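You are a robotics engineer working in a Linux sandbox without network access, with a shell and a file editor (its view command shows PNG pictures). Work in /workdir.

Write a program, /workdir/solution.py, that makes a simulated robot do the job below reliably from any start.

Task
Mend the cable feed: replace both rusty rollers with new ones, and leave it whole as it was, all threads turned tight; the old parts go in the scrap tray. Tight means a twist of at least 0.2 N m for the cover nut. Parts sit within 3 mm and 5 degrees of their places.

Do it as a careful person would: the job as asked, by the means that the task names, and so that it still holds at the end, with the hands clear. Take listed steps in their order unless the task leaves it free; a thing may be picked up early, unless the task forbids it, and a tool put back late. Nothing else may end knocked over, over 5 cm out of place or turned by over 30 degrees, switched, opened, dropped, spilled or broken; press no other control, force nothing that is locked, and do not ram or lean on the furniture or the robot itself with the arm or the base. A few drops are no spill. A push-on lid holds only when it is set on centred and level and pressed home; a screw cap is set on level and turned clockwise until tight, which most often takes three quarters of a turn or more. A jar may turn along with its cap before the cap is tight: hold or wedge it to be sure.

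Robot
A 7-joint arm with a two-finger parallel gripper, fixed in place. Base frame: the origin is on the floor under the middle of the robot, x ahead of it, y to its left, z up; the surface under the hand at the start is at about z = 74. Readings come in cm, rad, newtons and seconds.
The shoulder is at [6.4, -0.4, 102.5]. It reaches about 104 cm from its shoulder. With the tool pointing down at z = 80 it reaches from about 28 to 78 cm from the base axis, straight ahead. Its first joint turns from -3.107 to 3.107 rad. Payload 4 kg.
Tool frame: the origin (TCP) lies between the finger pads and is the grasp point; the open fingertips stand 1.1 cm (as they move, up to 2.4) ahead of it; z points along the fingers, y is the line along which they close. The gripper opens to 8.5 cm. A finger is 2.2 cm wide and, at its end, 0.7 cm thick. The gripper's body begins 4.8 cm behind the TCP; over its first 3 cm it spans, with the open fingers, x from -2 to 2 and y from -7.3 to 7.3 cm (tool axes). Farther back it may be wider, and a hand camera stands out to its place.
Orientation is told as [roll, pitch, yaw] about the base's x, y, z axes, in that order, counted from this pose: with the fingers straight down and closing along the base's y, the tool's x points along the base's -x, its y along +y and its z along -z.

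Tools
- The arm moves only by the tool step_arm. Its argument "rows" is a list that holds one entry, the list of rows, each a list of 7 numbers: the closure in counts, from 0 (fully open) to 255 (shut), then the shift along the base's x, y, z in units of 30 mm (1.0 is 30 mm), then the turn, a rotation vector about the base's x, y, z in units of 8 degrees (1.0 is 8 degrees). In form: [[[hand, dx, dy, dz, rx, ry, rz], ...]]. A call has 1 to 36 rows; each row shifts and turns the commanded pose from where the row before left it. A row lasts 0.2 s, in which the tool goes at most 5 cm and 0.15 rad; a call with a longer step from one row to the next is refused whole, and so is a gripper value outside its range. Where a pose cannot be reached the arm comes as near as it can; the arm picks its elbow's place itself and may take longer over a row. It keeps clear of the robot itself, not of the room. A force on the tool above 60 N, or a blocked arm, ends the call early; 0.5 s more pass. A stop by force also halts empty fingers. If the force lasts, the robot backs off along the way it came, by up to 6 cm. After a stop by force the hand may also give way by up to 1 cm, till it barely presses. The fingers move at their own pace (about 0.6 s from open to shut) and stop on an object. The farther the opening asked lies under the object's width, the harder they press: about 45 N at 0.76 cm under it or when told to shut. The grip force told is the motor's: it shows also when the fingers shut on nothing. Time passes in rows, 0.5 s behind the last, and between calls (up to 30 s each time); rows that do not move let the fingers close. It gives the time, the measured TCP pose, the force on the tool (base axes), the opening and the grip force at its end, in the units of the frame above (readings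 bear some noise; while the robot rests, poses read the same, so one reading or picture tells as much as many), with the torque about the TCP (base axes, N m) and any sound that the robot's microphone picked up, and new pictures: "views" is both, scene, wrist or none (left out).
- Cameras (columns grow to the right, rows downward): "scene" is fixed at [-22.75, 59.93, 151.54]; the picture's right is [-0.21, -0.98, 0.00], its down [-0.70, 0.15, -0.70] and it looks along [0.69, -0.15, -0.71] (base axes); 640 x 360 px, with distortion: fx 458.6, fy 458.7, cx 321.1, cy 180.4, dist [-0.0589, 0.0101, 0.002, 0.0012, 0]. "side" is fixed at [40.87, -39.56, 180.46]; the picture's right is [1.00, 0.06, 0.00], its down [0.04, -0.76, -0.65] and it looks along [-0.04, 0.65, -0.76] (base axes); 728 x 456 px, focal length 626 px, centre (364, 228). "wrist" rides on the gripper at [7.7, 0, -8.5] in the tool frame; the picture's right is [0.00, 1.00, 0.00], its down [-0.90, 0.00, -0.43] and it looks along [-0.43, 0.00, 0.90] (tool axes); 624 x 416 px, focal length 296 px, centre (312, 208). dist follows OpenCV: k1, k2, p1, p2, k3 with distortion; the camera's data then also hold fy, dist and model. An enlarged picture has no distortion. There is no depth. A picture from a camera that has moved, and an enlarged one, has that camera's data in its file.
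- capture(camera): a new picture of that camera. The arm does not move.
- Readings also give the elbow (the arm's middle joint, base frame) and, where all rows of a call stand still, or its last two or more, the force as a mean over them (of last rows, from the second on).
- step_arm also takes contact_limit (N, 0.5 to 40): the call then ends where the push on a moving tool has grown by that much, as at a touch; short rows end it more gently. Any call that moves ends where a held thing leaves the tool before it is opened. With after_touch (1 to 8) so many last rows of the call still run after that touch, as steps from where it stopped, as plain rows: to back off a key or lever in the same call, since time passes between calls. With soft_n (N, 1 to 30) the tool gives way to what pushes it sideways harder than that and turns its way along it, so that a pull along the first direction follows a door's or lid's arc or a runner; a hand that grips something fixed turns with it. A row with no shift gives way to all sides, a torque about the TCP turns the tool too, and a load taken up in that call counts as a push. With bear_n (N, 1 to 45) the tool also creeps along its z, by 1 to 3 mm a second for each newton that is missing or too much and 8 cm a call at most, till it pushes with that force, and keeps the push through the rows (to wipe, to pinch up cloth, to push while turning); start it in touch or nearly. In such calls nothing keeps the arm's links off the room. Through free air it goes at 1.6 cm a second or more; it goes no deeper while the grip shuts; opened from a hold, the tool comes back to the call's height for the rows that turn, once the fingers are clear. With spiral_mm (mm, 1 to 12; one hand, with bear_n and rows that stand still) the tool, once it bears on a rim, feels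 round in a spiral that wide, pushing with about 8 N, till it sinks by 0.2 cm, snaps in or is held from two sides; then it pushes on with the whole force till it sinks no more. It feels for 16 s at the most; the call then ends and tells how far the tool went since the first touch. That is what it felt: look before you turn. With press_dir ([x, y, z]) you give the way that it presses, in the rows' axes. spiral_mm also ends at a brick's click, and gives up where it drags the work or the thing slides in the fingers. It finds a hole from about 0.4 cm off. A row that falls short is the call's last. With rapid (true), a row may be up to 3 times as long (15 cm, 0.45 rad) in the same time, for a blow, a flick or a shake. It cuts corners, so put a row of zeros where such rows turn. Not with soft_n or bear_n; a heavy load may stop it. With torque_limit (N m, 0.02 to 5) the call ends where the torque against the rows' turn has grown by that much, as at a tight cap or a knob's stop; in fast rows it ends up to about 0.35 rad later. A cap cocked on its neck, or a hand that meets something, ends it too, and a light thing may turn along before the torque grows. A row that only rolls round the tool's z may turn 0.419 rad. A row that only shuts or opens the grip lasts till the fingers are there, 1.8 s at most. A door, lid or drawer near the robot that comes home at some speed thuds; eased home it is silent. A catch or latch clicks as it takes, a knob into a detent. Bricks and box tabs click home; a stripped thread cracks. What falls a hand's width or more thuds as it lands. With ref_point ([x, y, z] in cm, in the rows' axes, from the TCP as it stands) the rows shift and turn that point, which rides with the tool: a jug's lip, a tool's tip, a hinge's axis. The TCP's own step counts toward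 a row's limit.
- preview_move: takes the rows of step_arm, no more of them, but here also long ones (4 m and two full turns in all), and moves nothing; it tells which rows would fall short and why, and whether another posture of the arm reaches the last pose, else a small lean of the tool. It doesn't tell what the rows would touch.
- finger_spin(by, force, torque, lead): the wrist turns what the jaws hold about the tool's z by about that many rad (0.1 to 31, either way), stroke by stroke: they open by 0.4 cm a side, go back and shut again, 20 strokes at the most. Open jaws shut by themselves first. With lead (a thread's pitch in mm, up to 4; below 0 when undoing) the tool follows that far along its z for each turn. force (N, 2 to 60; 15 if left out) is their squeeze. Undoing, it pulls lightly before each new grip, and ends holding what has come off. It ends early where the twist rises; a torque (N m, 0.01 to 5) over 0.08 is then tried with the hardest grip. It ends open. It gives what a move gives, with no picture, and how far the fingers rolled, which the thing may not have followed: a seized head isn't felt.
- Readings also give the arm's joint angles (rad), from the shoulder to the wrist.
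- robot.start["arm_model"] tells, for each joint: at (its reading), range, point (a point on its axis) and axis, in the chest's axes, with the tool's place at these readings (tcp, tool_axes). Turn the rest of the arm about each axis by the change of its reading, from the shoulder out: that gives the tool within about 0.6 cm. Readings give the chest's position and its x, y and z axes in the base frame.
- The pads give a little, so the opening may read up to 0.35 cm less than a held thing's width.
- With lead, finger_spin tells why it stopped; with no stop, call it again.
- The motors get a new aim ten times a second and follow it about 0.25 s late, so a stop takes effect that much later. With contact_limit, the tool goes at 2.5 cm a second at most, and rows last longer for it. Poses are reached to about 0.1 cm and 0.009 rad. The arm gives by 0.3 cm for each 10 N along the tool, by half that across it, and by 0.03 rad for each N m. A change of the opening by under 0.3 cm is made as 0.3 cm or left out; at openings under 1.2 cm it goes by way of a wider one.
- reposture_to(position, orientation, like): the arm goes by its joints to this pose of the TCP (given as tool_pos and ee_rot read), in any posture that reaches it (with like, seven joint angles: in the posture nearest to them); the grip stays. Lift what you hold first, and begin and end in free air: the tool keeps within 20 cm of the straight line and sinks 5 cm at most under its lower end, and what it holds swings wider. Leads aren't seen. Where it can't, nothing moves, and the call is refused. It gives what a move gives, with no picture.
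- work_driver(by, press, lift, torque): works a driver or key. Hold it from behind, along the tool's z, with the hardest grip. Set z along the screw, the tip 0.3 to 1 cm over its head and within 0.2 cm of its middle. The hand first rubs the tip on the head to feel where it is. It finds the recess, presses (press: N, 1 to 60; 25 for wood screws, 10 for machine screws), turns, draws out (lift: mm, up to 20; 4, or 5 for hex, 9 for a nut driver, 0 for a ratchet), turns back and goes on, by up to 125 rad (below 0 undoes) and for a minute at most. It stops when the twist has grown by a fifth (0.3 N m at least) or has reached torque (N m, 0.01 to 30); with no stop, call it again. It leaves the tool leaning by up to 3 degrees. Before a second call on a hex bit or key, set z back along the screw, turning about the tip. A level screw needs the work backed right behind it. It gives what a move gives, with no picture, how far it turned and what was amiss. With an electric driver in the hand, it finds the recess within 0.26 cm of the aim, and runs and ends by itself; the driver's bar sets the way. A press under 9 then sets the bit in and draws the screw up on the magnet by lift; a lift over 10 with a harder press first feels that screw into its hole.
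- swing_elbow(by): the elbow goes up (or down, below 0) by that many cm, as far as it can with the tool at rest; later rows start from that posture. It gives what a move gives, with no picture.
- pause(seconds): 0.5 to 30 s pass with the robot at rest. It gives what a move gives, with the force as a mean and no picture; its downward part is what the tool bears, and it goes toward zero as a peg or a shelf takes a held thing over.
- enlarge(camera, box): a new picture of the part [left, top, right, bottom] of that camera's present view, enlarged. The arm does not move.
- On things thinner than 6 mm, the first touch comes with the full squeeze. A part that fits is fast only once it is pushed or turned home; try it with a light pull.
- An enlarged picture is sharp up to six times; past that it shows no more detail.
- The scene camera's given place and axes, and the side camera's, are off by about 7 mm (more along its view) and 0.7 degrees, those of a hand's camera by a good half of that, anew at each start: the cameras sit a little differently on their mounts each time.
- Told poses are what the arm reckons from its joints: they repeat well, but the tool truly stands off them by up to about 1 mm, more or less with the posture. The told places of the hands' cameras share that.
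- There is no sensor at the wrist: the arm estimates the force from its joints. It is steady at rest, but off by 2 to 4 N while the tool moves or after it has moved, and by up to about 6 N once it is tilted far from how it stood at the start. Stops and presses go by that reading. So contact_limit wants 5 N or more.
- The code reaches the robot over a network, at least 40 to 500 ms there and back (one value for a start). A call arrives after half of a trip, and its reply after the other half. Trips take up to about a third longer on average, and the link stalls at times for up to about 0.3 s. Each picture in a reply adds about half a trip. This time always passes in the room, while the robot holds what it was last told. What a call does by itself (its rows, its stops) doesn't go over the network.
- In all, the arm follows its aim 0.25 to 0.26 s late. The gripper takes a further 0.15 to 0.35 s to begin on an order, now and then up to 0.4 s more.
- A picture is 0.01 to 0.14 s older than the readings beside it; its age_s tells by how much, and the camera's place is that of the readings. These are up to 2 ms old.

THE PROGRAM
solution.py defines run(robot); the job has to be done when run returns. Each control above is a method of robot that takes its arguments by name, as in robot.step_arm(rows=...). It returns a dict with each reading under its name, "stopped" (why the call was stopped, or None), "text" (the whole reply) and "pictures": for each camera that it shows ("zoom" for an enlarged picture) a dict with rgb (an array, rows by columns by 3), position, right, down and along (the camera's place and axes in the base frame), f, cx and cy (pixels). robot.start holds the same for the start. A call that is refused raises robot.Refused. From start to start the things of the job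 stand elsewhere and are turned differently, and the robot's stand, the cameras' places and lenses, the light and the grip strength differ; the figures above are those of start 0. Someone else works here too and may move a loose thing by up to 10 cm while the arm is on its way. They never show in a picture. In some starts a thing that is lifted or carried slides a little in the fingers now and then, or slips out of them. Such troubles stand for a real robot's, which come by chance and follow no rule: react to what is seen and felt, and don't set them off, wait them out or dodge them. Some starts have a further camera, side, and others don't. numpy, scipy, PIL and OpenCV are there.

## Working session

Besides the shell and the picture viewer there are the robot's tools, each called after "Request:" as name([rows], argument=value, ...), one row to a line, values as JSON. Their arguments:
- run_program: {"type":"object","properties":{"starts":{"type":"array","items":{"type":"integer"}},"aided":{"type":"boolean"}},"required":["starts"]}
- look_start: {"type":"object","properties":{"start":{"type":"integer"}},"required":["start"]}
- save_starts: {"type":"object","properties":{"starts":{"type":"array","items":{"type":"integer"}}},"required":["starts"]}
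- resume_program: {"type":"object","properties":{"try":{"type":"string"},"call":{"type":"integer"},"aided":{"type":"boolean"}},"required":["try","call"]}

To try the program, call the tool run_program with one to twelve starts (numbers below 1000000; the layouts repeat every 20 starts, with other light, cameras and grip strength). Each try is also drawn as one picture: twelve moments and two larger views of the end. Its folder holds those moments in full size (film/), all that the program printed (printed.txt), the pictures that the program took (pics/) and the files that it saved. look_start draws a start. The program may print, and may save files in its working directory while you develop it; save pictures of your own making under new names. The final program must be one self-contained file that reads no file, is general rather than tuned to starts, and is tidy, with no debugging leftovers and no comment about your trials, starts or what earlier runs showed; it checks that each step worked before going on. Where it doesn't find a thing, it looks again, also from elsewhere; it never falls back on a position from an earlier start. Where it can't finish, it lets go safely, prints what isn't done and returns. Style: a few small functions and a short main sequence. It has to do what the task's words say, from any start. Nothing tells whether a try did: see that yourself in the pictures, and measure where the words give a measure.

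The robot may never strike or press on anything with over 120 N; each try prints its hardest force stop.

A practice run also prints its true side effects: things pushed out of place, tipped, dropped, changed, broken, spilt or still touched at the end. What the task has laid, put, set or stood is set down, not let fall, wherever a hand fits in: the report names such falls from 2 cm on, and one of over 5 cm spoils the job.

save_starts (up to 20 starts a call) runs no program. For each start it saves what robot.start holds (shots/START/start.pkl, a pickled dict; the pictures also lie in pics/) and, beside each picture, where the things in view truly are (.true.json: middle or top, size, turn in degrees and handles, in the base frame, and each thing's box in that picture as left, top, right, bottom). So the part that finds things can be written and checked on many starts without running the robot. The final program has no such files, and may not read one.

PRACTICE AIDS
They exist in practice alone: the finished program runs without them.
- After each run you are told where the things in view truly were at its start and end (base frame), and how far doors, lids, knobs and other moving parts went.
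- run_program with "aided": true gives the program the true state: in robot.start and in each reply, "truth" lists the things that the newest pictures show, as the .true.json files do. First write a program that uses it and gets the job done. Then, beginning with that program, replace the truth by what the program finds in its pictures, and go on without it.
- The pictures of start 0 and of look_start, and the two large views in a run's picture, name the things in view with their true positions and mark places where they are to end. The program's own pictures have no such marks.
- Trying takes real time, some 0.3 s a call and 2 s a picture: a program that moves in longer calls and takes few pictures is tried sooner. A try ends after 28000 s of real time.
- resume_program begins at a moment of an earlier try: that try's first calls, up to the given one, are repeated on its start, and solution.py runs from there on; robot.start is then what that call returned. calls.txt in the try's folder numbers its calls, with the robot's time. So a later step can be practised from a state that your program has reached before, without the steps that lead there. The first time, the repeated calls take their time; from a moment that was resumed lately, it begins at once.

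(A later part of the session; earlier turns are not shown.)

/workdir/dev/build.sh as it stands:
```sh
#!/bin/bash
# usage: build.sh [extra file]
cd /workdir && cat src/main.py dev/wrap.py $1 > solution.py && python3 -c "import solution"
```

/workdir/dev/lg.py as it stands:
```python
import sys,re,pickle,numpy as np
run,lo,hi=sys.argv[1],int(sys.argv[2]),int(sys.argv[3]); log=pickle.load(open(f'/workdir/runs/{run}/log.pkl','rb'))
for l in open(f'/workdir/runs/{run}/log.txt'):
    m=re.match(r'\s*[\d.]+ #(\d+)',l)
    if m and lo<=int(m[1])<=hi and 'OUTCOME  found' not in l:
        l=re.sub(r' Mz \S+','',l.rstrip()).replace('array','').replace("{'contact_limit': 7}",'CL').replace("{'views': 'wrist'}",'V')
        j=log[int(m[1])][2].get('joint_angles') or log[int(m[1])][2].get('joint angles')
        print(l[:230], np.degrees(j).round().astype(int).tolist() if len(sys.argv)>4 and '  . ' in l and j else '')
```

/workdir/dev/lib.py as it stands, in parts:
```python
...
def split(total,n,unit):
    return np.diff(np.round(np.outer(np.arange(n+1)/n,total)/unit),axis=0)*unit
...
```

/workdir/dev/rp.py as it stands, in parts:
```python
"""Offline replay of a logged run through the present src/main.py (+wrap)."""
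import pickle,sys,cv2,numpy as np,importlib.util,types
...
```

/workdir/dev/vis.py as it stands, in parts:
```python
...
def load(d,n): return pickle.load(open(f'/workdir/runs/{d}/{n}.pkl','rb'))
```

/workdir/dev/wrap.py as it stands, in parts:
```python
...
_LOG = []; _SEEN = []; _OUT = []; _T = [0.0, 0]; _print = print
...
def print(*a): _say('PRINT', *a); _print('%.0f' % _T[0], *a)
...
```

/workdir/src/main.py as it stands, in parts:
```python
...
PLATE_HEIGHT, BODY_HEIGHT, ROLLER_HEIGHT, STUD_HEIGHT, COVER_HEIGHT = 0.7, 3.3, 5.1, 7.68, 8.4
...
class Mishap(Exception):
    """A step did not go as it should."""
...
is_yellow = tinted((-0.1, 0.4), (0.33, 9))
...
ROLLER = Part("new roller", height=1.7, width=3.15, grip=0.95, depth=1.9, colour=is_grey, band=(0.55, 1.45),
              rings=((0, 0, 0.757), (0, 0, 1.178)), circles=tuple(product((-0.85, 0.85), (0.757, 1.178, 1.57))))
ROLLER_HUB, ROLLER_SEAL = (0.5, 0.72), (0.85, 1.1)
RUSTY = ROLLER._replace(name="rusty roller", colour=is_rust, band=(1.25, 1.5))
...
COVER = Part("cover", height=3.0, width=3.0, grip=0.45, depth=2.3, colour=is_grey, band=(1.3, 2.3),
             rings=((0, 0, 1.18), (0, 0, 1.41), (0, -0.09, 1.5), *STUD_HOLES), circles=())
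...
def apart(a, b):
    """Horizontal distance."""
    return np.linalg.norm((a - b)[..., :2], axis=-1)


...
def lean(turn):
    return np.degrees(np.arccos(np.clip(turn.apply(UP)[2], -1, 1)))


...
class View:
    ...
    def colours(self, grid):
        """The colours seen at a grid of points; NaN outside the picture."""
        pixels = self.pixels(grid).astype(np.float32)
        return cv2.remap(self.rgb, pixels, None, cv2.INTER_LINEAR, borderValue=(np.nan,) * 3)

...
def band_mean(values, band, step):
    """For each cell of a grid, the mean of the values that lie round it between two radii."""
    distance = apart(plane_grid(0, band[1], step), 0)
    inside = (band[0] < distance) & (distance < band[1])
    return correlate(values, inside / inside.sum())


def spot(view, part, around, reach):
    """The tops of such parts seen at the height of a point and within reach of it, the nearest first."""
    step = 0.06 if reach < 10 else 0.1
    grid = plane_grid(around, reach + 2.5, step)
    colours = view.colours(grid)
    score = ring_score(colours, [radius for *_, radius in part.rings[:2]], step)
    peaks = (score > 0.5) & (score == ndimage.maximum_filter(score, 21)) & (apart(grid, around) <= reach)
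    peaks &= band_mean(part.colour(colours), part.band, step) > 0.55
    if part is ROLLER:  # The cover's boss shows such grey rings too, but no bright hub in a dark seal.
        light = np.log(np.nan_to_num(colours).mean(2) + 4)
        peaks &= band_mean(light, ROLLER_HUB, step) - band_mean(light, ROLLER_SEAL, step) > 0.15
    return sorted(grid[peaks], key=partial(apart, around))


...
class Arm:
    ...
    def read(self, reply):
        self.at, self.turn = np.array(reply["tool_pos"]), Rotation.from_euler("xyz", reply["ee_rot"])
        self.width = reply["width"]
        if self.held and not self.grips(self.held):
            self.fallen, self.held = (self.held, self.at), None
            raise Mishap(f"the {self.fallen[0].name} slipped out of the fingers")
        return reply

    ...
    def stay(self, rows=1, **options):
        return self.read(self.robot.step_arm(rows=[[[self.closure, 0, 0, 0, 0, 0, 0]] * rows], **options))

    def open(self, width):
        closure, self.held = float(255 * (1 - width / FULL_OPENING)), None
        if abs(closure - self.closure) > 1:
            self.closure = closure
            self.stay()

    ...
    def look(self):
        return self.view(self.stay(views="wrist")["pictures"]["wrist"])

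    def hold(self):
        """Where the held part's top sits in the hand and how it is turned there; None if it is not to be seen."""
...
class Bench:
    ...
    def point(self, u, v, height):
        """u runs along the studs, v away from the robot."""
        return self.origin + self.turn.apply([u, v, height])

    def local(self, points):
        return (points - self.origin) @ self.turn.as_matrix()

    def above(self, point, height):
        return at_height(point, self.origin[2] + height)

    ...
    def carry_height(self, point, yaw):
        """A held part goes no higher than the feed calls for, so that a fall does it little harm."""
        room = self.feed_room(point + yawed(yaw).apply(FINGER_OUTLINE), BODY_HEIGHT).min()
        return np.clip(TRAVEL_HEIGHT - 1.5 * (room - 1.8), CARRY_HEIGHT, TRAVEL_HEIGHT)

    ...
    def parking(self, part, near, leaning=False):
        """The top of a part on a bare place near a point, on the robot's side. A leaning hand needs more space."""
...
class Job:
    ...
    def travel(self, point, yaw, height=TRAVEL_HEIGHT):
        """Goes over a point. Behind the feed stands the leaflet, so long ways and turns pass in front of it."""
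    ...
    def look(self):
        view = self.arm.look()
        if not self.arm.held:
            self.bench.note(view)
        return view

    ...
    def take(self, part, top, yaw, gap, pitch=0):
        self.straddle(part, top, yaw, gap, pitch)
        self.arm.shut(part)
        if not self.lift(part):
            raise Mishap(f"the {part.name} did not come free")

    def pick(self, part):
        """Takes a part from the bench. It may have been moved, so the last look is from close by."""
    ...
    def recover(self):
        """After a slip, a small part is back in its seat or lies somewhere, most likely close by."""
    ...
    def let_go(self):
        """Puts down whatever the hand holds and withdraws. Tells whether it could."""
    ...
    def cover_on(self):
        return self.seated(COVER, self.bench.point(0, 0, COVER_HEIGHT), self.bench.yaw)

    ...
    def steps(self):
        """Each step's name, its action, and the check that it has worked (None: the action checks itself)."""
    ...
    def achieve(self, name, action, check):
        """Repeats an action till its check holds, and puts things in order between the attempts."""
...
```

```bash
cd /workdir && python3 - <<'E'
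p='src/main.py'; s=open(p).read()
def rep(a,b):
    global s
    assert s.count(a)==1,(s.count(a),a)
    s=s.replace(a,b)
rep('''    if part is ROLLER:  # The cover's boss shows such grey rings too, but no bright hub in a dark seal.
        light = np.log(np.nan_to_num(colours).mean(2) + 4)
        peaks &= band_mean(light, ROLLER_HUB, step) - band_mean(light, ROLLER_SEAL, step) > 0.15
''','''    if part in (ROLLER, RUSTY):
        peaks &= shows_seal(colours, step)
''')
rep('''def spot(view, part, around, reach):
''','''def shows_seal(colours, step):
    """Where a dark grey seal runs round a brighter hub. That tells a roller from a nut and from the cover's boss."""
    light = np.log(np.nan_to_num(colours[..., 0]) + 4)
    darker = band_mean(light, ROLLER_SEAL, step) < band_mean(light, ROLLER_HUB, step)
    return darker & (band_mean(is_yellow(colours), ROLLER_SEAL, step) < 0.4)


def spot(view, part, around, reach):
''')
open(p,'w').write(s)
E
cat dev/drops2.py; python3 - <<'E'
import glob,pickle,numpy as np,re
for f in sorted(glob.glob('/workdir/runs/*/log.txt')):
    L=open(f).read().split('\n')
    for j,l in enumerate(L):
        if 'PRINT' in l and 'slipped out' in l:
            i=int(re.search(r'#(\d+)',l)[1]); log=pickle.load(open(f.replace('.txt','.pkl'),'rb'))
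            k=i
            while k>0 and not(log[k][0]=='step_arm' and log[k][1]['rows'][0][0][0]==255 and log[k-1][2].get('finger_force',9)<5): k-=1
            a,b=np.array(log[k][2]['tool_pos']),np.array(log[i][2]['tool_pos'])
            print(f.split('/')[3],l.split('PRINT')[1][:70],'| from grip: dxy %.1f dz %.1f dt %.1f'%(np.hypot(*(b-a)[:2]),(b-a)[2],log[i][2]['time']-log[k][2]['time']))
E
```

```text
# ======== drop experiment with the program's own recovery
_NAMES = {'nut': 'cover nut', 'new roller': 'feed roller', 'rusty roller': 'rusty roller', 'cover': 'feed cover'}
def _truth(): return next(([t for t in q['truth'] if 'centre' in t] for n, k, q in _LOG[::-1] if 'wrist' in q.get('pictures', {}) and q.get('truth')), [])
def _state(job, part): return [(job.bench.local(np.array(t['centre'])).round(1), t['tilt']) for t in _truth() if t['name'] == _NAMES[part.name]]
def _drop(job, seat, rng, high):
    arm, b, part = job.arm, job.bench, job.arm.held
    a = np.radians(rng.uniform(160, 380)); d = b.turn.apply([np.cos(a), np.sin(a), 0])
    at = seat + d * rng.uniform(2, 8)
    job.travel(at, b.yaw + rng.uniform(-60, 60))
    if high: arm.go(b.above(at, high), arm.yaw)
    v = d * rng.choice([-1, 1]) * rng.uniform(0, 0.5)
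    arm.held = None; arm.closure = float(255 * (1 - (part.width + 0.8) / FULL_OPENING))
    arm.follow([(arm.at + v * k, arm.turn) for k in (1, 2)]); arm.stay(4); arm.fallen = part, arm.at
    _say('OUTCOME drop', part.name, b.local(arm.at).round(1))
_ff = Job.find_fallen
def _find_fallen(job, part, place):
    r = _ff(job, part, place)
    _say('OUTCOME  found', r and (job.bench.local(r[0]).round(1), round(np.degrees(np.arccos(r[1][2])))), 'truth', _state(job, part)); return r
Job.find_fallen = _find_fallen
def _series(job, part, seats, rng, n):
    for k in range(n):
        try: job.pick(part); _drop(job, seats[rng.integers(len(seats))], rng, rng.choice([0, 11]))
        except Mishap as m: _say('OUTCOME pick failed', m)
        for attempt in range(5):
            try: job.let_go(); job.arm.fallen and job.recover(); break
            except (Mishap, job.robot.Refused) as m: _say('OUTCOME  mishap', m)
        job.look(); _say('OUTCOME  end', _state(job, part), 'seen', [job.bench.local(t).round(1) for t in job.bench.last_seen[part]])
def _run(robot):
    job = Job(robot); steps = list(job.steps()); rng = np.random.default_rng(int(abs(robot.start['tool_pos'][0]) * 100))
    for s in steps[:4]: job.achieve(*s)
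    _series(job, NUT, [job.stud(-1), job.stud(1)], rng, 4)
    for s in steps[4:8]: job.achieve(*s)
    _series(job, ROLLER, job.pins, rng, 4)
015_start13  take off a nut: the nut slipped out of the fingers | from grip: dxy 10.0 dz 3.5 dt 11.5
015_start13  fit a new roller: the new roller slipped out of the fingers | from grip: dxy 0.1 dz 10.5 dt 3.1
015_start9  While letting go: the cover slipped out of the fingers | from grip: dxy 38.7 dz 0.2 dt 34.4
018_start5  take off the cover: the cover slipped out of the fingers | from grip: dxy 0.0 dz 0.0 dt 0.0
019_start25  scrap a rusty roller: the rusty roller slipped out of the fingers | from grip: dxy 0.0 dz 2.1 dt 1.8
019_start26  scrap a rusty roller: the rusty roller slipped out of the fingers | from grip: dxy 0.1 dz 2.3 dt 2.0
019_start31  fit a new roller: the new roller slipped out of the fingers | from grip: dxy 0.1 dz 4.8 dt 2.7
019_start31  fit the cover: the cover slipped out of the fingers | from grip: dxy 0.1 dz 3.2 dt 2.3
020_start33  take off a nut: the nut slipped out of the fingers | from grip: dxy 13.9 dz 3.3 dt 10.5
023_start43  scrap a rusty roller: the rusty roller slipped out of the fingers | from grip: dxy 0.1 dz 2.3 dt 1.7
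023_start44  scrap a rusty roller: the rusty roller slipped out of the fingers | from grip: dxy 0.1 dz 2.7 dt 2.0
023_start52  fit a new roller: the new roller slipped out of the fingers | from grip: dxy 0.1 dz 2.3 dt 1.7
029_start103  scrap a rusty roller: the rusty roller slipped out of the fingers | from grip: dxy 0.0 dz 2.4 dt 2.0
029_start110  scrap a rusty roller: the rusty roller slipped out of the fingers | from grip: dxy 13.1 dz 1.8 dt 5.0
029_start117  take off the cover: the cover slipped out of the fingers | from grip: dxy 0.0 dz 3.1 dt 2.2
```

```bash
cd /workdir && cat > dev/dropc.py <<'E'

# ======== how the cover lands when it is let go on its way
def _truth(): return next(([t for t in q['truth'] if 'centre' in t] for n, k, q in _LOG[::-1] if 'wrist' in q.get('pictures', {}) and q.get('truth')), [])
def _state(job): return [(job.bench.local(np.array(t['centre'])).round(1).tolist(), 'tilt', t['tilt'], 'yaw', t['yaw']) for t in _truth() if t['name'] == 'feed cover']
def _run(robot):
    job = Job(robot); steps = list(job.steps()); rng = np.random.default_rng(int(abs(robot.start['tool_pos'][0]) * 100))
    for s in steps[:4]: job.achieve(*s)
    arm, b = job.arm, job.bench; top = b.point(0, 0, COVER_HEIGHT)
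    job.travel(top, b.yaw); job.take(COVER, top, b.yaw, gap=1.4)
    for k in range(5):
        place = b.parking(COVER, top); job.travel(top, b.yaw)
        count = int(apart(place, top) / 2.2) + 1
        path = [b.above(at, b.carry_height(at, b.yaw)) for at in np.linspace(top, place, count + 1)]
        if k % 2: job.travel(place, b.yaw); path = path[::-1]
        n = int(rng.integers(0, 3)) if k % 2 == 0 else int(rng.integers(1, count - 1))
        rows = [[255.0 if j < n else float(255 * (1 - 3.9 / 8.5)), *((q - p) / 3).tolist(), 0, 0, 0] for j, (p, q) in enumerate(zip(path, path[1:]))]
        arm.held = None; arm.closure = rows[-1][0]; arm.read(robot.step_arm(rows=[rows])); arm.stay(4); arm.fallen = COVER, arm.at
        job.travel(b.point(0, -4, 0), b.yaw, 17); job.look()
        print('drop', 'in' if k % 2 else 'out', n, 'of', count, '->', _state(job), 'pic', len(_LOG) - 1)
        for twist in (-110, 110):
            job.travel(b.point(0, -4, 0), b.yaw + twist, 16); job.look()
        for attempt in range(2):
            try:
                job.let_go(); arm.fallen and job.recover()
                if job.cover_on(): job.take(COVER, top, b.yaw, gap=1.4)
                else: job.pick(COVER)
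                job.travel(top, b.yaw); hold = arm.hold()
                if not hold or abs(hold[0][0]) > 0.7 or lean(hold[1]) > 7: raise Mishap('askew')
                break
            except (Mishap, robot.Refused) as m: print('  mishap', m)
        else: return print('  stuck', _state(job))
E
bash dev/build.sh dev/dropc.py
```

```text
(no output)
```

Request:
run_program(starts=[120,121,122,123,124,125,126,127,128,129,130,131], aided=true)

```text
start 120: the program ran to its end; ended at 476 s after 200 calls; force stops 0; side effects: none; picture: runs/030_start120/film.png
truly, at the start (base frame, cm): feed roller middle [40.1, 47.1, 78.2], turned -45.0 degrees; feed roller middle [39.6, 30.9, 74.8], turned 49.0 degrees; feed roller middle [28.5, 73.2, 74.8], turned -127.0 degrees; feed cover middle [38.5, 45.6, 80.9], turned -45.0 degrees; cover nut middle [34.9, 49.3, 80.9], turned -45.0 degrees; cover nut middle [42.2, 41.9, 80.9], turned -45.0 degrees; rusty roller middle [36.5, 46.2, 78.2], turned -45.0 degrees; rusty roller middle [39.1, 43.5, 78.2], turned -45.0 degrees; scrap top [54.6, 30.5, 74.4], turned -37.0 degrees
truly, at the end (base frame, cm): feed roller middle [40.1, 47.1, 78.2], turned -45.0 degrees; feed roller middle [39.6, 30.9, 74.8], turned 48.0 degrees; feed roller middle [28.5, 73.2, 74.8], turned -127.0 degrees; feed cover middle [33.9, 36.6, 76.0], turned -32.0 degrees; cover nut middle [27.3, 55.1, 74.7], turned -94.0 degrees; cover nut middle [33.8, 30.5, 74.7], turned 87.0 degrees; rusty roller middle [36.4, 46.2, 78.2], turned -45.0 degrees; rusty roller middle [39.1, 43.5, 78.2], turned -45.0 degrees; scrap top [54.6, 30.5, 74.4], turned -37.0 degrees; scrap tray middle [54.6, 30.5, 75.4], turned -37.0 degrees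; leaflet middle [55.8, 55.7, 87.3], turned -45.0 degrees
342 drop out 0 of 6 -> [([3.1, -9.7, 2.1], 'tilt', 122, 'yaw', -32.0)] pic 144
416   mishap no cover stands on the bench
476   mishap no cover stands on the bench
476   stuck [([3.1, -9.7, 2.1], 'tilt', 122, 'yaw', -32.0)]

start 121: the program ran to its end; ended at 430 s after 194 calls; force stops 0; side effects: none; picture: runs/030_start121/film.png
truly, at the start (base frame, cm): feed roller middle [47.1, 40.1, 78.2], turned -45.0 degrees; feed roller middle [57.4, 33.2, 74.8], turned -162.0 degrees; feed roller middle [24.8, 48.4, 74.8], turned 0.0 degrees; feed cover middle [45.6, 38.5, 80.9], turned -45.0 degrees; cover nut middle [41.9, 42.2, 80.9], turned -45.0 degrees; cover nut middle [49.3, 34.9, 80.9], turned -45.0 degrees; rusty roller middle [43.5, 39.1, 78.2], turned -45.0 degrees; rusty roller middle [46.2, 36.5, 78.2], turned -45.0 degrees; scrap top [60.1, 17.8, 74.4], turned -32.0 degrees; scrap tray middle [60.1, 17.8, 75.4], turned -32.0 degrees; leaflet middle [59.6, 52.2, 87.3], turned -46.0 degrees
truly, at the end (base frame, cm): feed roller middle [47.1, 40.1, 78.2], turned -45.0 degrees; feed roller middle [57.4, 33.2, 74.8], turned -162.0 degrees; feed roller middle [24.8, 48.4, 74.8], turned 0.0 degrees; feed cover middle [41.2, 34.0, 77.1], turned -39.0 degrees; cover nut middle [34.9, 48.7, 74.7], turned -69.0 degrees; cover nut middle [46.5, 24.5, 74.7], turned -112.0 degrees; rusty roller middle [43.5, 39.1, 78.2], turned -44.0 degrees; rusty roller middle [46.2, 36.5, 78.2], turned -45.0 degrees; scrap top [60.1, 17.8, 74.4], turned -32.0 degrees; scrap tray middle [60.1, 17.8, 75.4], turned -32.0 degrees; leaflet middle [59.6, 52.2, 87.3], turned -46.0 degrees
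315 drop out 0 of 6 -> [([0.1, -6.3, 3.2], 'tilt', 48, 'yaw', -39.0)] pic 144
380   mishap no cover stands on the bench
430   mishap no cover stands on the bench
430   stuck [([0.1, -6.3, 3.2], 'tilt', 48, 'yaw', -39.0)]

start 122: the program ran to its end; ended at 454 s after 194 calls; force stops 0; side effects: none; picture: runs/030_start122/film.png
truly, at the start (base frame, cm): feed roller middle [50.7, 29.5, 78.2], turned -45.0 degrees; feed roller middle [31.2, 34.9, 74.8], turned 72.0 degrees; feed roller middle [40.0, 36.8, 74.8], turned -128.0 degrees; feed cover middle [49.1, 27.9, 80.9], turned -45.0 degrees; cover nut middle [45.5, 31.6, 80.9], turned -45.0 degrees; cover nut middle [52.8, 24.3, 80.9], turned -45.0 degrees; rusty roller middle [47.1, 28.5, 78.2], turned -45.0 degrees; rusty roller middle [49.7, 25.9, 78.2], turned -45.0 degrees; scrap top [60.2, 12.7, 74.4], turned -44.0 degrees; leaflet middle [64.0, 40.8, 87.3], turned -47.0 degrees
truly, at the end (base frame, cm): feed roller middle [50.7, 29.5, 78.2], turned -45.0 degrees; feed roller middle [31.2, 34.9, 74.8], turned 72.0 degrees; feed roller middle [40.0, 36.8, 74.8], turned -128.0 degrees; feed cover middle [43.8, 21.6, 76.0], turned -44.0 degrees; cover nut middle [34.7, 28.8, 74.7], turned -97.0 degrees; cover nut middle [34.3, 42.3, 74.7], turned -74.0 degrees; rusty roller middle [47.1, 28.5, 78.2], turned -45.0 degrees; rusty roller middle [49.7, 25.9, 78.2], turned -45.0 degrees; scrap top [60.2, 12.7, 74.4], turned -44.0 degrees; scrap tray middle [60.2, 12.7, 75.4], turned -44.0 degrees; leaflet middle [64.0, 40.8, 87.3], turned -47.0 degrees
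332 drop out 1 of 5 -> [([0.7, -8.3, 2.1], 'tilt', 122, 'yaw', -44.0)] pic 145
400   mishap no cover stands on the bench
454   mishap no cover stands on the bench
454   stuck [([0.7, -8.3, 2.1], 'tilt', 122, 'yaw', -44.0)]

start 123: the program ran to its end; ended at 503 s after 194 calls; force stops 0; side effects: none; picture: runs/030_start123/film.png
truly, at the start (base frame, cm): feed roller middle [40.1, 33.0, 78.2], turned -45.0 degrees; feed roller middle [25.8, 56.0, 74.8], turned -173.0 degrees; feed roller middle [26.6, 27.8, 74.8], turned 102.0 degrees; feed cover middle [38.5, 31.5, 80.9], turned -45.0 degrees; cover nut middle [34.9, 35.1, 80.9], turned -45.0 degrees; cover nut middle [42.2, 27.8, 80.9], turned -45.0 degrees; rusty roller middle [36.5, 32.0, 78.2], turned -45.0 degrees; rusty roller middle [39.1, 29.4, 78.2], turned -45.0 degrees; scrap top [49.6, 9.5, 74.4], turned -29.0 degrees; scrap tray middle [49.6, 9.5, 75.4], turned -29.0 degrees; leaflet middle [52.6, 45.5, 87.3], turned -45.0 degrees
truly, at the end (base frame, cm): feed roller middle [40.1, 33.0, 78.2], turned -45.0 degrees; feed roller middle [25.8, 56.0, 74.8], turned -173.0 degrees; feed roller middle [26.6, 27.8, 74.8], turned 102.0 degrees; feed cover middle [34.4, 25.2, 76.0], turned -39.0 degrees; cover nut middle [28.2, 41.8, 74.7], turned -64.0 degrees; cover nut middle [47.8, 21.5, 74.7], turned -151.0 degrees; rusty roller middle [36.5, 32.0, 78.2], turned -45.0 degrees; rusty roller middle [39.1, 29.4, 78.2], turned -45.0 degrees; scrap top [49.6, 9.5, 74.4], turned -29.0 degrees; scrap tray middle [49.6, 9.5, 75.4], turned -29.0 degrees; leaflet middle [52.6, 45.5, 87.3], turned -45.0 degrees
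359 drop out 0 of 6 -> [([1.5, -7.4, 2.1], 'tilt', 129, 'yaw', -39.0)] pic 141
438   mishap no cover stands on the bench
502   mishap no cover stands on the bench
502   stuck [([1.5, -7.4, 2.1], 'tilt', 129, 'yaw', -39.0)]

start 124: the program ran to its end; ended at 481 s after 199 calls; force stops 0; side effects: none; picture: runs/030_start124/film.png
truly, at the start (base frame, cm): feed roller middle [37.8, 64.4, 74.8], turned -72.0 degrees; feed roller middle [27.6, 59.1, 74.8], turned -69.0 degrees; feed cover middle [45.6, 52.7, 80.9], turned -45.0 degrees; cover nut middle [41.9, 56.4, 80.9], turned -45.0 degrees; cover nut middle [49.3, 49.0, 80.9], turned -45.0 degrees; rusty roller middle [43.5, 53.2, 78.2], turned -45.0 degrees; rusty roller middle [46.2, 50.6, 78.2], turned -45.0 degrees; scrap top [59.0, 30.2, 74.4], turned -35.0 degrees; scrap tray middle [59.0, 30.2, 75.4], turned -35.0 degrees
truly, at the end (base frame, cm): feed roller middle [47.1, 54.2, 78.2], turned -45.0 degrees; feed roller middle [37.8, 64.4, 74.8], turned -72.0 degrees; feed roller middle [27.6, 59.1, 74.8], turned -69.0 degrees; feed cover middle [39.4, 37.9, 76.0], turned -45.0 degrees; cover nut middle [34.8, 49.4, 74.7], turned -101.0 degrees; cover nut middle [55.3, 43.1, 74.7], turned -157.0 degrees; rusty roller middle [43.5, 53.2, 78.2], turned -45.0 degrees; rusty roller middle [46.2, 50.6, 78.2], turned -45.0 degrees; scrap top [59.0, 30.2, 74.4], turned -35.0 degrees; scrap tray middle [59.0, 30.2, 75.4], turned -35.0 degrees; leaflet middle [59.6, 66.7, 87.3], turned -45.0 degrees
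351 drop out 2 of 6 -> [([6.0, -14.9, 2.1], 'tilt', 122, 'yaw', -45.0)] pic 144
423   mishap no cover stands on the bench
481   mishap no cover stands on the bench
481   stuck [([6.0, -14.9, 2.1], 'tilt', 122, 'yaw', -45.0)]

start 125: the program ran to its end; ended at 607 s after 252 calls; force stops 0; side effects: cf cover on the floor; picture: runs/030_start125/film.png
truly, at the start (base frame, cm): feed roller middle [51.1, 52.5, 74.8], turned 57.0 degrees; feed roller middle [37.5, 56.5, 74.8], turned 155.0 degrees; feed cover middle [56.2, 42.1, 80.9], turned -45.0 degrees; cover nut middle [52.5, 45.7, 80.9], turned -45.0 degrees; cover nut middle [59.9, 38.4, 80.9], turned -45.0 degrees; rusty roller middle [54.1, 42.6, 78.2], turned -45.0 degrees; rusty roller middle [56.8, 40.0, 78.2], turned -45.0 degrees; scrap top [67.4, 28.4, 74.4], turned -61.0 degrees; scrap tray middle [67.4, 28.4, 75.4], turned -61.0 degrees
truly, at the end (base frame, cm): feed roller middle [57.7, 43.6, 78.2], turned -45.0 degrees; feed roller middle [51.1, 52.5, 74.8], turned 57.0 degrees; feed roller middle [37.5, 56.5, 74.8], turned 155.0 degrees; feed cover middle [-9.8, 53.4, 2.0], turned -20.0 degrees; cover nut middle [43.8, 51.6, 74.7], turned -95.0 degrees; cover nut middle [54.7, 29.7, 74.7], turned -105.0 degrees; rusty roller middle [54.1, 42.6, 78.2], turned -46.0 degrees; rusty roller middle [56.8, 40.0, 78.2], turned -45.0 degrees; scrap top [67.4, 28.4, 74.4], turned -61.0 degrees; scrap tray middle [67.4, 28.4, 75.4], turned -61.0 degrees; leaflet middle [67.1, 58.7, 87.3], turned -47.0 degrees
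354 drop out 0 of 6 -> [([-0.4, -12.0, 1.5], 'tilt', 0, 'yaw', -85.0)] pic 139
418 drop in 7 of 9 -> [([-14.2, -15.0, 1.5], 'tilt', 0, 'yaw', -100.0)] pic 169
478 drop out 0 of 5 -> [([-55.1, -38.1, -72.0], 'tilt', 122, 'yaw', -20.0)] pic 199
551   mishap no cover stands on the bench
607   mishap no cover stands on the bench
607   stuck [([-55.1, -38.1, -72.0], 'tilt', 122, 'yaw', -20.0)]

start 126: the program ran to its end; ended at 426 s after 193 calls; force stops 0; side effects: none; picture: runs/030_start126/film.png
truly, at the start (base frame, cm): feed roller middle [35.4, 43.1, 74.8], turned -144.0 degrees; feed roller middle [29.6, 40.2, 74.8], turned 66.0 degrees; feed cover middle [52.7, 31.5, 80.9], turned -45.0 degrees; cover nut middle [49.0, 35.1, 80.9], turned -45.0 degrees; cover nut middle [56.4, 27.8, 80.9], turned -45.0 degrees; rusty roller middle [50.6, 32.0, 78.2], turned -45.0 degrees; rusty roller middle [53.2, 29.4, 78.2], turned -45.0 degrees; scrap top [63.7, 10.1, 74.4], turned -48.0 degrees; scrap tray middle [63.7, 10.1, 75.4], turned -48.0 degrees; leaflet middle [66.2, 46.1, 87.3], turned -44.0 degrees
truly, at the end (base frame, cm): feed roller middle [54.2, 33.0, 78.2], turned -45.0 degrees; feed roller middle [35.4, 43.1, 74.8], turned -144.0 degrees; feed roller middle [29.6, 40.2, 74.8], turned 66.0 degrees; feed cover middle [46.0, 26.3, 76.0], turned -45.0 degrees; cover nut middle [42.3, 41.8, 74.7], turned -49.0 degrees; cover nut middle [53.5, 17.5, 74.7], turned -113.0 degrees; rusty roller middle [50.6, 32.0, 78.2], turned -45.0 degrees; rusty roller middle [53.2, 29.4, 78.2], turned -45.0 degrees; scrap top [63.7, 10.1, 74.4], turned -48.0 degrees; scrap tray middle [63.7, 10.1, 75.4], turned -48.0 degrees; leaflet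 middle [66.2, 46.1, 87.3], turned -44.0 degrees
312 drop out 1 of 5 -> [([-1.1, -8.4, 2.1], 'tilt', 122, 'yaw', -45.0)] pic 142
374   mishap no cover stands on the bench
426   mishap no cover stands on the bench
426   stuck [([-1.1, -8.4, 2.1], 'tilt', 122, 'yaw', -45.0)]

start 127: the program ran to its end; ended at 614 s after 273 calls; force stops 0; side effects: none; picture: runs/030_start127/film.png
truly, at the start (base frame, cm): feed roller middle [43.6, 36.5, 78.2], turned -45.0 degrees; feed roller middle [45.4, 24.0, 74.8], turned 118.0 degrees; feed roller middle [34.8, 27.7, 74.8], turned 109.0 degrees; feed cover middle [42.1, 35.0, 80.9], turned -45.0 degrees; cover nut middle [38.4, 38.7, 80.9], turned -45.0 degrees; cover nut middle [45.7, 31.3, 80.9], turned -45.0 degrees; rusty roller middle [40.0, 35.6, 78.2], turned -45.0 degrees; rusty roller middle [42.6, 32.9, 78.2], turned -45.0 degrees; scrap top [59.2, 15.6, 74.4], turned -31.0 degrees; scrap tray middle [59.2, 15.6, 75.4], turned -31.0 degrees; leaflet middle [56.1, 49.1, 87.3], turned -45.0 degrees
truly, at the end (base frame, cm): feed roller middle [43.6, 36.5, 78.2], turned -45.0 degrees; feed roller middle [45.4, 24.0, 74.8], turned 118.0 degrees; feed roller middle [34.8, 27.6, 74.8], turned 108.0 degrees; feed cover middle [32.6, 33.1, 76.0], turned -22.0 degrees; cover nut middle [30.9, 44.5, 74.7], turned -75.0 degrees; cover nut middle [43.9, 17.1, 74.7], turned -112.0 degrees; rusty roller middle [40.0, 35.6, 78.2], turned -45.0 degrees; rusty roller middle [42.6, 32.9, 78.2], turned -45.0 degrees; scrap top [59.2, 15.6, 74.4], turned -31.0 degrees; scrap tray middle [59.2, 15.6, 75.4], turned -31.0 degrees; leaflet middle [56.1, 49.1, 87.3], turned -45.0 degrees
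298 take off a nut: something is in the way of the nut
304 While letting go: the nut slipped out of the fingers
377 drop out 2 of 8 -> [([-3.7, -6.6, 2.1], 'tilt', 10, 'yaw', -43.0)] pic 163
436 drop in 1 of 10 -> [([-14.3, -8.8, 1.6], 'tilt', 0, 'yaw', 6.0)] pic 194
494 drop out 1 of 12 -> [([-5.3, -8.0, 2.1], 'tilt', 122, 'yaw', -22.0)] pic 224
560   mishap no cover stands on the bench
614   mishap no cover stands on the bench
614   stuck [([-5.3, -8.0, 2.1], 'tilt', 122, 'yaw', -22.0)]

start 128: the program ran to its end; ended at 470 s after 225 calls; force stops 0; side effects: none; picture: runs/030_start128/film.png
truly, at the start (base frame, cm): feed roller middle [47.1, 33.0, 78.2], turned -45.0 degrees; feed roller middle [30.2, 34.2, 74.8], turned 176.0 degrees; feed roller middle [60.3, 23.6, 74.8], turned -12.0 degrees; feed cover middle [45.6, 31.5, 80.9], turned -45.0 degrees; cover nut middle [41.9, 35.2, 80.9], turned -45.0 degrees; cover nut middle [49.3, 27.8, 80.9], turned -45.0 degrees; rusty roller middle [43.5, 32.0, 78.2], turned -45.0 degrees; rusty roller middle [46.2, 29.4, 78.2], turned -45.0 degrees; scrap top [65.6, 11.2, 74.4], turned -37.0 degrees; leaflet middle [58.6, 45.7, 87.3], turned -46.0 degrees
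truly, at the end (base frame, cm): feed roller middle [47.1, 33.0, 78.2], turned -45.0 degrees; feed roller middle [30.2, 34.2, 74.8], turned 176.0 degrees; feed roller middle [60.3, 23.6, 74.8], turned -12.0 degrees; feed cover middle [42.4, 19.4, 75.5], turned 11.0 degrees; cover nut middle [34.8, 41.5, 74.7], turned -53.0 degrees; cover nut middle [54.4, 19.9, 74.7], turned -124.0 degrees; rusty roller middle [43.5, 32.0, 78.2], turned -45.0 degrees; rusty roller middle [46.2, 29.4, 78.2], turned -45.0 degrees; scrap top [65.6, 11.2, 74.4], turned -37.0 degrees; scrap tray middle [65.6, 11.2, 75.4], turned -37.0 degrees; leaflet middle [58.6, 45.7, 87.3], turned -46.0 degrees
305 drop out 2 of 5 -> [([0.3, -9.5, 1.6], 'tilt', 0, 'yaw', -45.0)] pic 146
357 drop in 5 of 10 -> [([6.3, -10.8, 1.6], 'tilt', 180, 'yaw', 11.0)] pic 176
421   mishap no cover stands on the bench
470   mishap no cover stands on the bench
470   stuck [([6.3, -10.8, 1.6], 'tilt', 180, 'yaw', 11.0)]

start 129: the program ran to its end; ended at 416 s after 190 calls; force stops 0; side effects: cf cover on the floor; picture: runs/030_start129/film.png
truly, at the start (base frame, cm): feed roller middle [43.6, 36.5, 78.2], turned -45.0 degrees; feed roller middle [33.1, 34.2, 74.8], turned -80.0 degrees; feed roller middle [31.4, 50.1, 74.8], turned -24.0 degrees; feed cover middle [42.1, 35.0, 80.9], turned -45.0 degrees; cover nut middle [38.4, 38.7, 80.9], turned -45.0 degrees; cover nut middle [45.7, 31.3, 80.9], turned -45.0 degrees; rusty roller middle [40.0, 35.6, 78.2], turned -45.0 degrees; rusty roller middle [42.6, 32.9, 78.2], turned -45.0 degrees; scrap top [57.1, 19.1, 74.4], turned -28.0 degrees; leaflet middle [62.4, 42.6, 87.3], turned -46.0 degrees; scrap tray middle [57.1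, 19.1, 75.4], turned -28.0 degrees
truly, at the end (base frame, cm): feed roller middle [43.6, 36.5, 78.2], turned -45.0 degrees; feed roller middle [33.1, 34.2, 74.8], turned -80.0 degrees; feed roller middle [31.4, 50.1, 74.8], turned -24.0 degrees; feed cover middle [33.2, 71.4, 1.5], turned 85.0 degrees; cover nut middle [29.3, 43.0, 74.7], turned -94.0 degrees; cover nut middle [24.9, 36.2, 74.7], turned -87.0 degrees; rusty roller middle [40.0, 35.6, 78.2], turned -45.0 degrees; rusty roller middle [42.6, 32.9, 78.2], turned -45.0 degrees; scrap top [57.1, 19.1, 74.4], turned -28.0 degrees; scrap tray middle [57.1, 19.1, 75.4], turned -28.0 degrees; leaflet middle [62.4, 42.6, 87.3], turned -46.0 degrees
301 drop out 1 of 6 -> [([-31.8, 19.7, -72.4], 'tilt', 180, 'yaw', 85.0)] pic 139
365   mishap no cover stands on the bench
416   mishap no cover stands on the bench
416   stuck [([-31.8, 19.7, -72.4], 'tilt', 180, 'yaw', 85.0)]

start 130: the program ran to its end; ended at 490 s after 200 calls; force stops 0; side effects: none; picture: runs/030_start130/film.png
truly, at the start (base frame, cm): feed roller middle [54.2, 40.1, 78.2], turned -45.0 degrees; feed roller middle [52.0, 49.3, 74.8], turned 131.0 degrees; feed roller middle [60.7, 39.5, 74.8], turned 67.0 degrees; feed cover middle [52.7, 38.5, 80.9], turned -45.0 degrees; cover nut middle [49.0, 42.2, 80.9], turned -45.0 degrees; cover nut middle [56.3, 34.9, 80.9], turned -45.0 degrees; rusty roller middle [50.6, 39.1, 78.2], turned -45.0 degrees; rusty roller middle [53.2, 36.5, 78.2], turned -45.0 degrees; scrap top [66.1, 18.7, 74.4], turned -63.0 degrees
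truly, at the end (base frame, cm): feed roller middle [54.2, 40.1, 78.2], turned -45.0 degrees; feed roller middle [52.0, 49.3, 74.8], turned 131.0 degrees; feed roller middle [60.7, 39.5, 74.8], turned 67.0 degrees; feed cover middle [49.2, 33.7, 77.2], turned -32.0 degrees; cover nut middle [41.9, 48.5, 74.7], turned -60.0 degrees; cover nut middle [38.3, 39.0, 74.7], turned -90.0 degrees; rusty roller middle [50.6, 39.1, 78.2], turned -45.0 degrees; rusty roller middle [53.3, 36.5, 78.2], turned -45.0 degrees; scrap top [66.1, 18.7, 74.4], turned -63.0 degrees; scrap tray middle [66.1, 18.7, 75.4], turned -63.0 degrees; leaflet middle [66.1, 53.7, 87.3], turned -45.0 degrees
354 drop out 2 of 5 -> [([1.1, -5.9, 3.3], 'tilt', 59, 'yaw', -32.0)] pic 147
426   mishap no cover stands on the bench
490   mishap no cover stands on the bench
490   stuck [([1.1, -5.9, 3.3], 'tilt', 59, 'yaw', -32.0)]

start 131: the program ran to its end; ended at 593 s after 259 calls; force stops 0; side effects: none; picture: runs/030_start131/film.png
truly, at the start (base frame, cm): feed roller middle [33.7, 26.6, 74.8], turned 162.0 degrees; feed roller middle [26.5, 52.4, 74.8], turned -134.0 degrees; feed cover middle [38.5, 38.5, 80.9], turned -45.0 degrees; cover nut middle [34.9, 42.2, 80.9], turned -45.0 degrees; cover nut middle [42.2, 34.9, 80.9], turned -45.0 degrees; rusty roller middle [36.5, 39.1, 78.2], turned -45.0 degrees; rusty roller middle [39.1, 36.5, 78.2], turned -45.0 degrees; scrap top [59.8, 18.5, 74.4], turned -35.0 degrees; leaflet middle [50.7, 53.5, 87.3], turned -44.0 degrees
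truly, at the end (base frame, cm): feed roller middle [40.1, 40.1, 78.2], turned -45.0 degrees; feed roller middle [33.7, 26.6, 74.8], turned 162.0 degrees; feed roller middle [26.5, 52.4, 74.8], turned -134.0 degrees; feed cover middle [31.5, 34.6, 75.5], turned -64.0 degrees; cover nut middle [19.8, 49.6, 74.7], turned -86.0 degrees; cover nut middle [48.3, 28.1, 74.7], turned -139.0 degrees; rusty roller middle [36.4, 39.1, 78.2], turned -45.0 degrees; rusty roller middle [39.1, 36.5, 78.2], turned -45.0 degrees; scrap top [59.8, 18.5, 74.4], turned -35.0 degrees; scrap tray middle [59.8, 18.5, 75.4], turned -35.0 degrees; leaflet middle [50.7, 53.5, 87.3], turned -44.0 degrees
338 drop out 0 of 6 -> [([-2.3, -11.7, 1.6], 'tilt', 0, 'yaw', -95.0)] pic 144
398 drop in 3 of 10 -> [([10.8, -6.5, 2.0], 'tilt', 9, 'yaw', -42.0)] pic 174
455 drop out 0 of 6 -> [([-2.1, -7.8, 1.6], 'tilt', 180, 'yaw', -64.0)] pic 204
530   mishap no cover stands on the bench
593   mishap no cover stands on the bench
593   stuck [([-2.1, -7.8, 1.6], 'tilt', 180, 'yaw', -64.0)]
```

```bash
cd /workdir && grep -n "PRINT" runs/030_start127/log.txt | head -3; python3 dev/lg.py 030_start127 118 150 | cut -c1-190
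```

```text
191: 297.5 #125 PRINT take off a nut: something is in the way of the nut
206: 304.0 #132 PRINT While letting go: the nut slipped out of the fingers
265: 376.7 #163 PRINT drop out 2 of 8 -> [([-3.7, -6.6, 2.1], 'tilt', 10, 'yaw', -43.0)] pic 163
 286.4 #118    . step_a 1  [45.82, 31.29, 86.89] [ 0.   0.2 -1.7] F [1.0, -0.6, -0.8] w 2.48 40.0 
 286.4 #118 TRUTH cover nut [45.9, 31.3, 85.0] yaw 38.0 tilt 0 inhand 
 291.1 #119    . step_a 20  [38.89, 21.78, 81.45] [   0.     0.1 -146.5] F [-0.1, -0.2, -0.1] w 2.48 39.8 
 291.1 #119 TRUTH cover nut [38.8, 21.8, 79.5] yaw -107.0 tilt 0 inhand 
 291.9 #120    . step_a 1  [38.89, 21.8, 81.44] [   0.     0.  -146.3] F [0.0, -0.1, -0.1] w 2.48 40.5 
 291.9 #121 hold -> ([ 0.04 -0.03 -1.18],R[-0.  -1.3  0. ]) 
 294.0 #122    . step_a 1  [38.86, 21.8, 78.67] [   0.     1.3 -146.3] F [0.9, -1.3, 1.5] w 2.48 39.6 
 294.0 #122 TRUTH cover nut [38.9, 21.8, 76.7] yaw -107.0 tilt 1 inhand 
 294.9 #123    . step_a 1  [38.81, 21.82, 77.66] [  -0.1    1.2 -146.4] F [1.4, 0.4, 2.0] w 2.45 0.2 
 294.9 #123 TRUTH cover nut [38.9, 21.8, 74.8] yaw -110.0 tilt 2 inhand 
 296.2 #124    . step_a 6 CL [38.82, 21.84, 77.66] [   0.     1.3 -146.4] F [1.3, 0.6, 1.5] w 2.42 40.5 TOUCH 
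 297.5 #125    . step_a 6 CL [38.82, 21.84, 77.66] [   0.     1.3 -146.4] F [1.3, 1.0, 1.0] w 2.42 39.8 TOUCH 
 297.5 #125 lower [38.86 21.81 75.45] -146.42 0.40 ([ 0.04 -0.03 -1.18],R[-0.  -1.3  0. ]) -> 76.63 
 297.5 #125 PRINT take off a nut: something is in the way of the nut 
 297.5 #125 parking nut [38.82 21.84 77.66] -> [43.66 17.01 75.45] 
 297.5 #125 clear_yaw [43.66 17.01 75.45] -> -145.69 
 298.4 #126    . step_a 1  [38.86, 21.85, 81.46] [   0.     0.2 -146.9] F [1.3, -0.1, -0.9] w 2.42 39.3 
 298.4 #126 TRUTH cover nut [39.0, 21.9, 78.6] yaw -111.0 tilt 1 inhand 
 299.9 #127    . step_a 4  [43.68, 16.96, 81.36] [  -0.2   -0.3 -145.4] F [-0.8, -0.3, 0.0] w 2.42 39.7 
 299.9 #127 TRUTH cover nut [43.8, 17.1, 78.5] yaw -110.0 tilt 2 inhand 
 300.7 #128    . step_a 1  [43.67, 16.96, 81.41] [  -0.2   -0.3 -145.4] F [-0.6, 0.1, 0.0] w 2.42 39.7 
 300.7 #129 hold -> ([-0.19 -0.03 -2.11],R[-0.  -4.1  0. ]) 
 302.6 #130    . step_a 1  [43.36, 16.85, 79.55] [   0.2    4.2 -146. ] F [0.7, -1.7, -0.3] w 2.42 39.8 
 302.6 #130 TRUTH cover nut [43.7, 17.0, 76.7] yaw -110.0 tilt 3 inhand 
 303.5 #131    . step_a 1  [43.41, 16.79, 78.56] [   0.2    4.2 -145.5] F [0.8, -1.7, 0.0] w 2.27 0.1 
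 303.5 #131 TRUTH cover nut [43.9, 17.1, 74.8] yaw -110.0 tilt 7 
 304.0 #132    . step_a 6 CL [43.41, 16.78, 78.46] [   0.2    4.1 -145.5] F [0.8, -1.6, -0.1] w 0.0 32.0 stopped in row 1: the held thing left the tool; the commanded pose is now the measure
 304.0 #132 TRUTH cover nut [43.9, 17.1, 74.7] yaw -112.0 tilt 0 
 304.0 #132 PRINT While letting go: the nut slipped out of the fingers 
 305.5 #133    . step_a 1  [43.4, 16.78, 78.46] [   0.2    4.1 -145.5] F [0.7, -1.7, 0.0] w 3.39 0.0 
 306.8 #134    . step_a 3  [43.36, 16.8, 86.97] [  -0.1    0.2 -145.5] F [0.0, -0.6, -0.8] w 3.39 0.0 
 308.3 #135    . step_a 4  [43.49, 16.75, 101.94] [   0.2   -0.1 -145.4] F [1.5, -0.7, 0.9] w 3.39 0.1 
 310.8 #136    . repost   [44.14, 27.28, 101.92] [   0.1    0.  -144.4] F [-0.5, -0.3, -0.4] w 3.39 0.0 
 314.8 #137    . step_a 17  [43.41, 16.8, 89.99] [-0.2  0.1 94.1] F [-0.5, 0.5, 1.3] w 3.39 0.0 
 315.7 #138    . step_a 1 V [43.44, 16.8, 89.99] [-0.2  0.1 94.2] F [-0.2, 0.5, 1.4] w 3.39 0.2 
 319.5 #139    . step_a 15  [43.39, 16.8, 89.96] [   0.1    0.  -155.8] F [0.6, -1.6, -1.5] w 3.39 0.0 
 320.3 #140    . step_a 1 V [43.39, 16.79, 89.96] [   0.1    0.  -156. ] F [0.7, -1.5, -1.5] w 3.39 0.0 
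 324.1 #141    . step_a 15  [43.41, 16.75, 89.96] [ -0.1   0.  -45.8] F [1.0, 0.1, 0.2] w 3.39 0.0 
 325.0 #142    . step_a 1 V [43.44, 16.76, 89.93] [ -0.1  -0.1 -45.8] F [0.7, 0.3, 0.0] w 3.39 0.1 
 325.0 #142 spot nut [38.38 38.69 81.93] 0.50 -> () 
 325.0 #142 spot nut [38.38 38.69 81.93] 0.50 -> () 
 325.0 #142 spot nut [38.38 38.69 81.93] 0.50 -> () 
 325.0 #142 spot nut [45.74 31.34 81.93] 0.50 -> () 
 325.0 #142 spot nut [45.74 31.34 81.93] 0.50 -> () 
 325.0 #142 spot nut [45.74 31.34 81.93] 0.50 -> () 
 325.0 #142 spot cover [43.41 16.78 76.95] 15 -> () 
 325.0 #142 spot cover [43.41 16.78 76.95] 15 -> () 
 325.0 #142 spot cover [43.41 16.78 76.95] 15 -> () 
 325.0 #142 lying_pose nut [31.41  4.78 74.55] [55.41 28.78 83.35] -> ([43.88 17.16 74.7 ],[ 0.08 -0.04  1.  ],0.53) 
 335.8 #143    . step_a 30  [43.83, 17.15, 86.96] [-0.1  0.  94.4] F [1.0, -1.1, -0.2] w 3.39 0.0 
 336.7 #144    . step_a 1 V [43.84, 17.14, 86.97] [-0.1  0.  94.6] F [0.9, -1.2, -0.1] w 3.39 0.0 
 340.5 #145    . step_a 15  [43.93, 17.17, 86.93] [   0.3    0.2 -155.7] F [0.3, 0.3, -0.2] w 3.39 0.1 
 341.4 #146    . step_a 1 V [43.91, 17.17, 86.91] [   0.2    0.1 -155.8] F [0.4, 0.2, -0.2] w 3.39 0.0 
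 345.2 #147    . step_a 15  [43.92, 17.14, 86.98] [ -0.1  -0.1 -45.7] F [0.6, -0.3, 1.3] w 3.39 0.0 
 346.0 #148    . step_a 1 V [43.91, 17.15, 86.97] [ -0.2  -0.1 -45.9] F [0.6, -0.2, 1.4] w 3.39 0.0 
 346.0 #148 spot nut [38.38 38.69 81.93] 0.50 -> () 
 346.0 #148 spot nut [38.38 38.69 81.93] 0.50 -> () 
 346.0 #148 spot nut [38.38 38.69 81.93] 0.50 -> () 
 346.0 #148 spot nut [45.74 31.34 81.93] 0.50 -> () 
 346.0 #148 spot nut [45.74 31.34 81.93] 0.50 -> () 
 346.0 #148 spot nut [45.74 31.34 81.93] 0.50 -> () 
 346.0 #148 spot cover [43.88 17.16 76.95] 4.50 -> () 
 346.0 #148 spot cover [43.88 17.16 76.95] 4.50 -> () 
 346.0 #148 spot cover [43.88 17.16 76.95] 4.50 -> () 
 346.0 #148 lying_pose nut [42.38 15.66 74.55] [45.38 18.66 83.35] -> ([43.86 17.13 74.78],[0.06 0.02 1.  ],0.52) 
 346.0 #148 stand_up nut [43.41 16.78 78.46] -> True 
 355.2 #149    . step_a 12  [45.7, 31.33, 86.91] [   0.2   -0.1 -134.9] F [0.7, -0.9, 0.7] w 3.39 0.0 
 356.1 #150    . step_a 1 V [45.68, 31.37, 86.93] [   0.2   -0.1 -134.7] F [0.6, -0.8, 0.6] w 3.39 0.0 
 356.1 #150 spot nut [45.74 31.34 81.93] 0.60 -> () 
 356.1 #150 achieve take off a nut -> True 
```

```bash
cd /workdir && cp src/main.py src/main_v5.py && bash dev/build.sh && cat > dev/sum.py <<'E'
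import sys,glob,re
for d in sorted(glob.glob(f'/workdir/runs/{sys.argv[1]}_*')):
    print(d.split('/')[-1], '|', ' ; '.join(l.strip() for l in open(d+'/printed.txt'))[:300])
E
```

```text
(no output)
```

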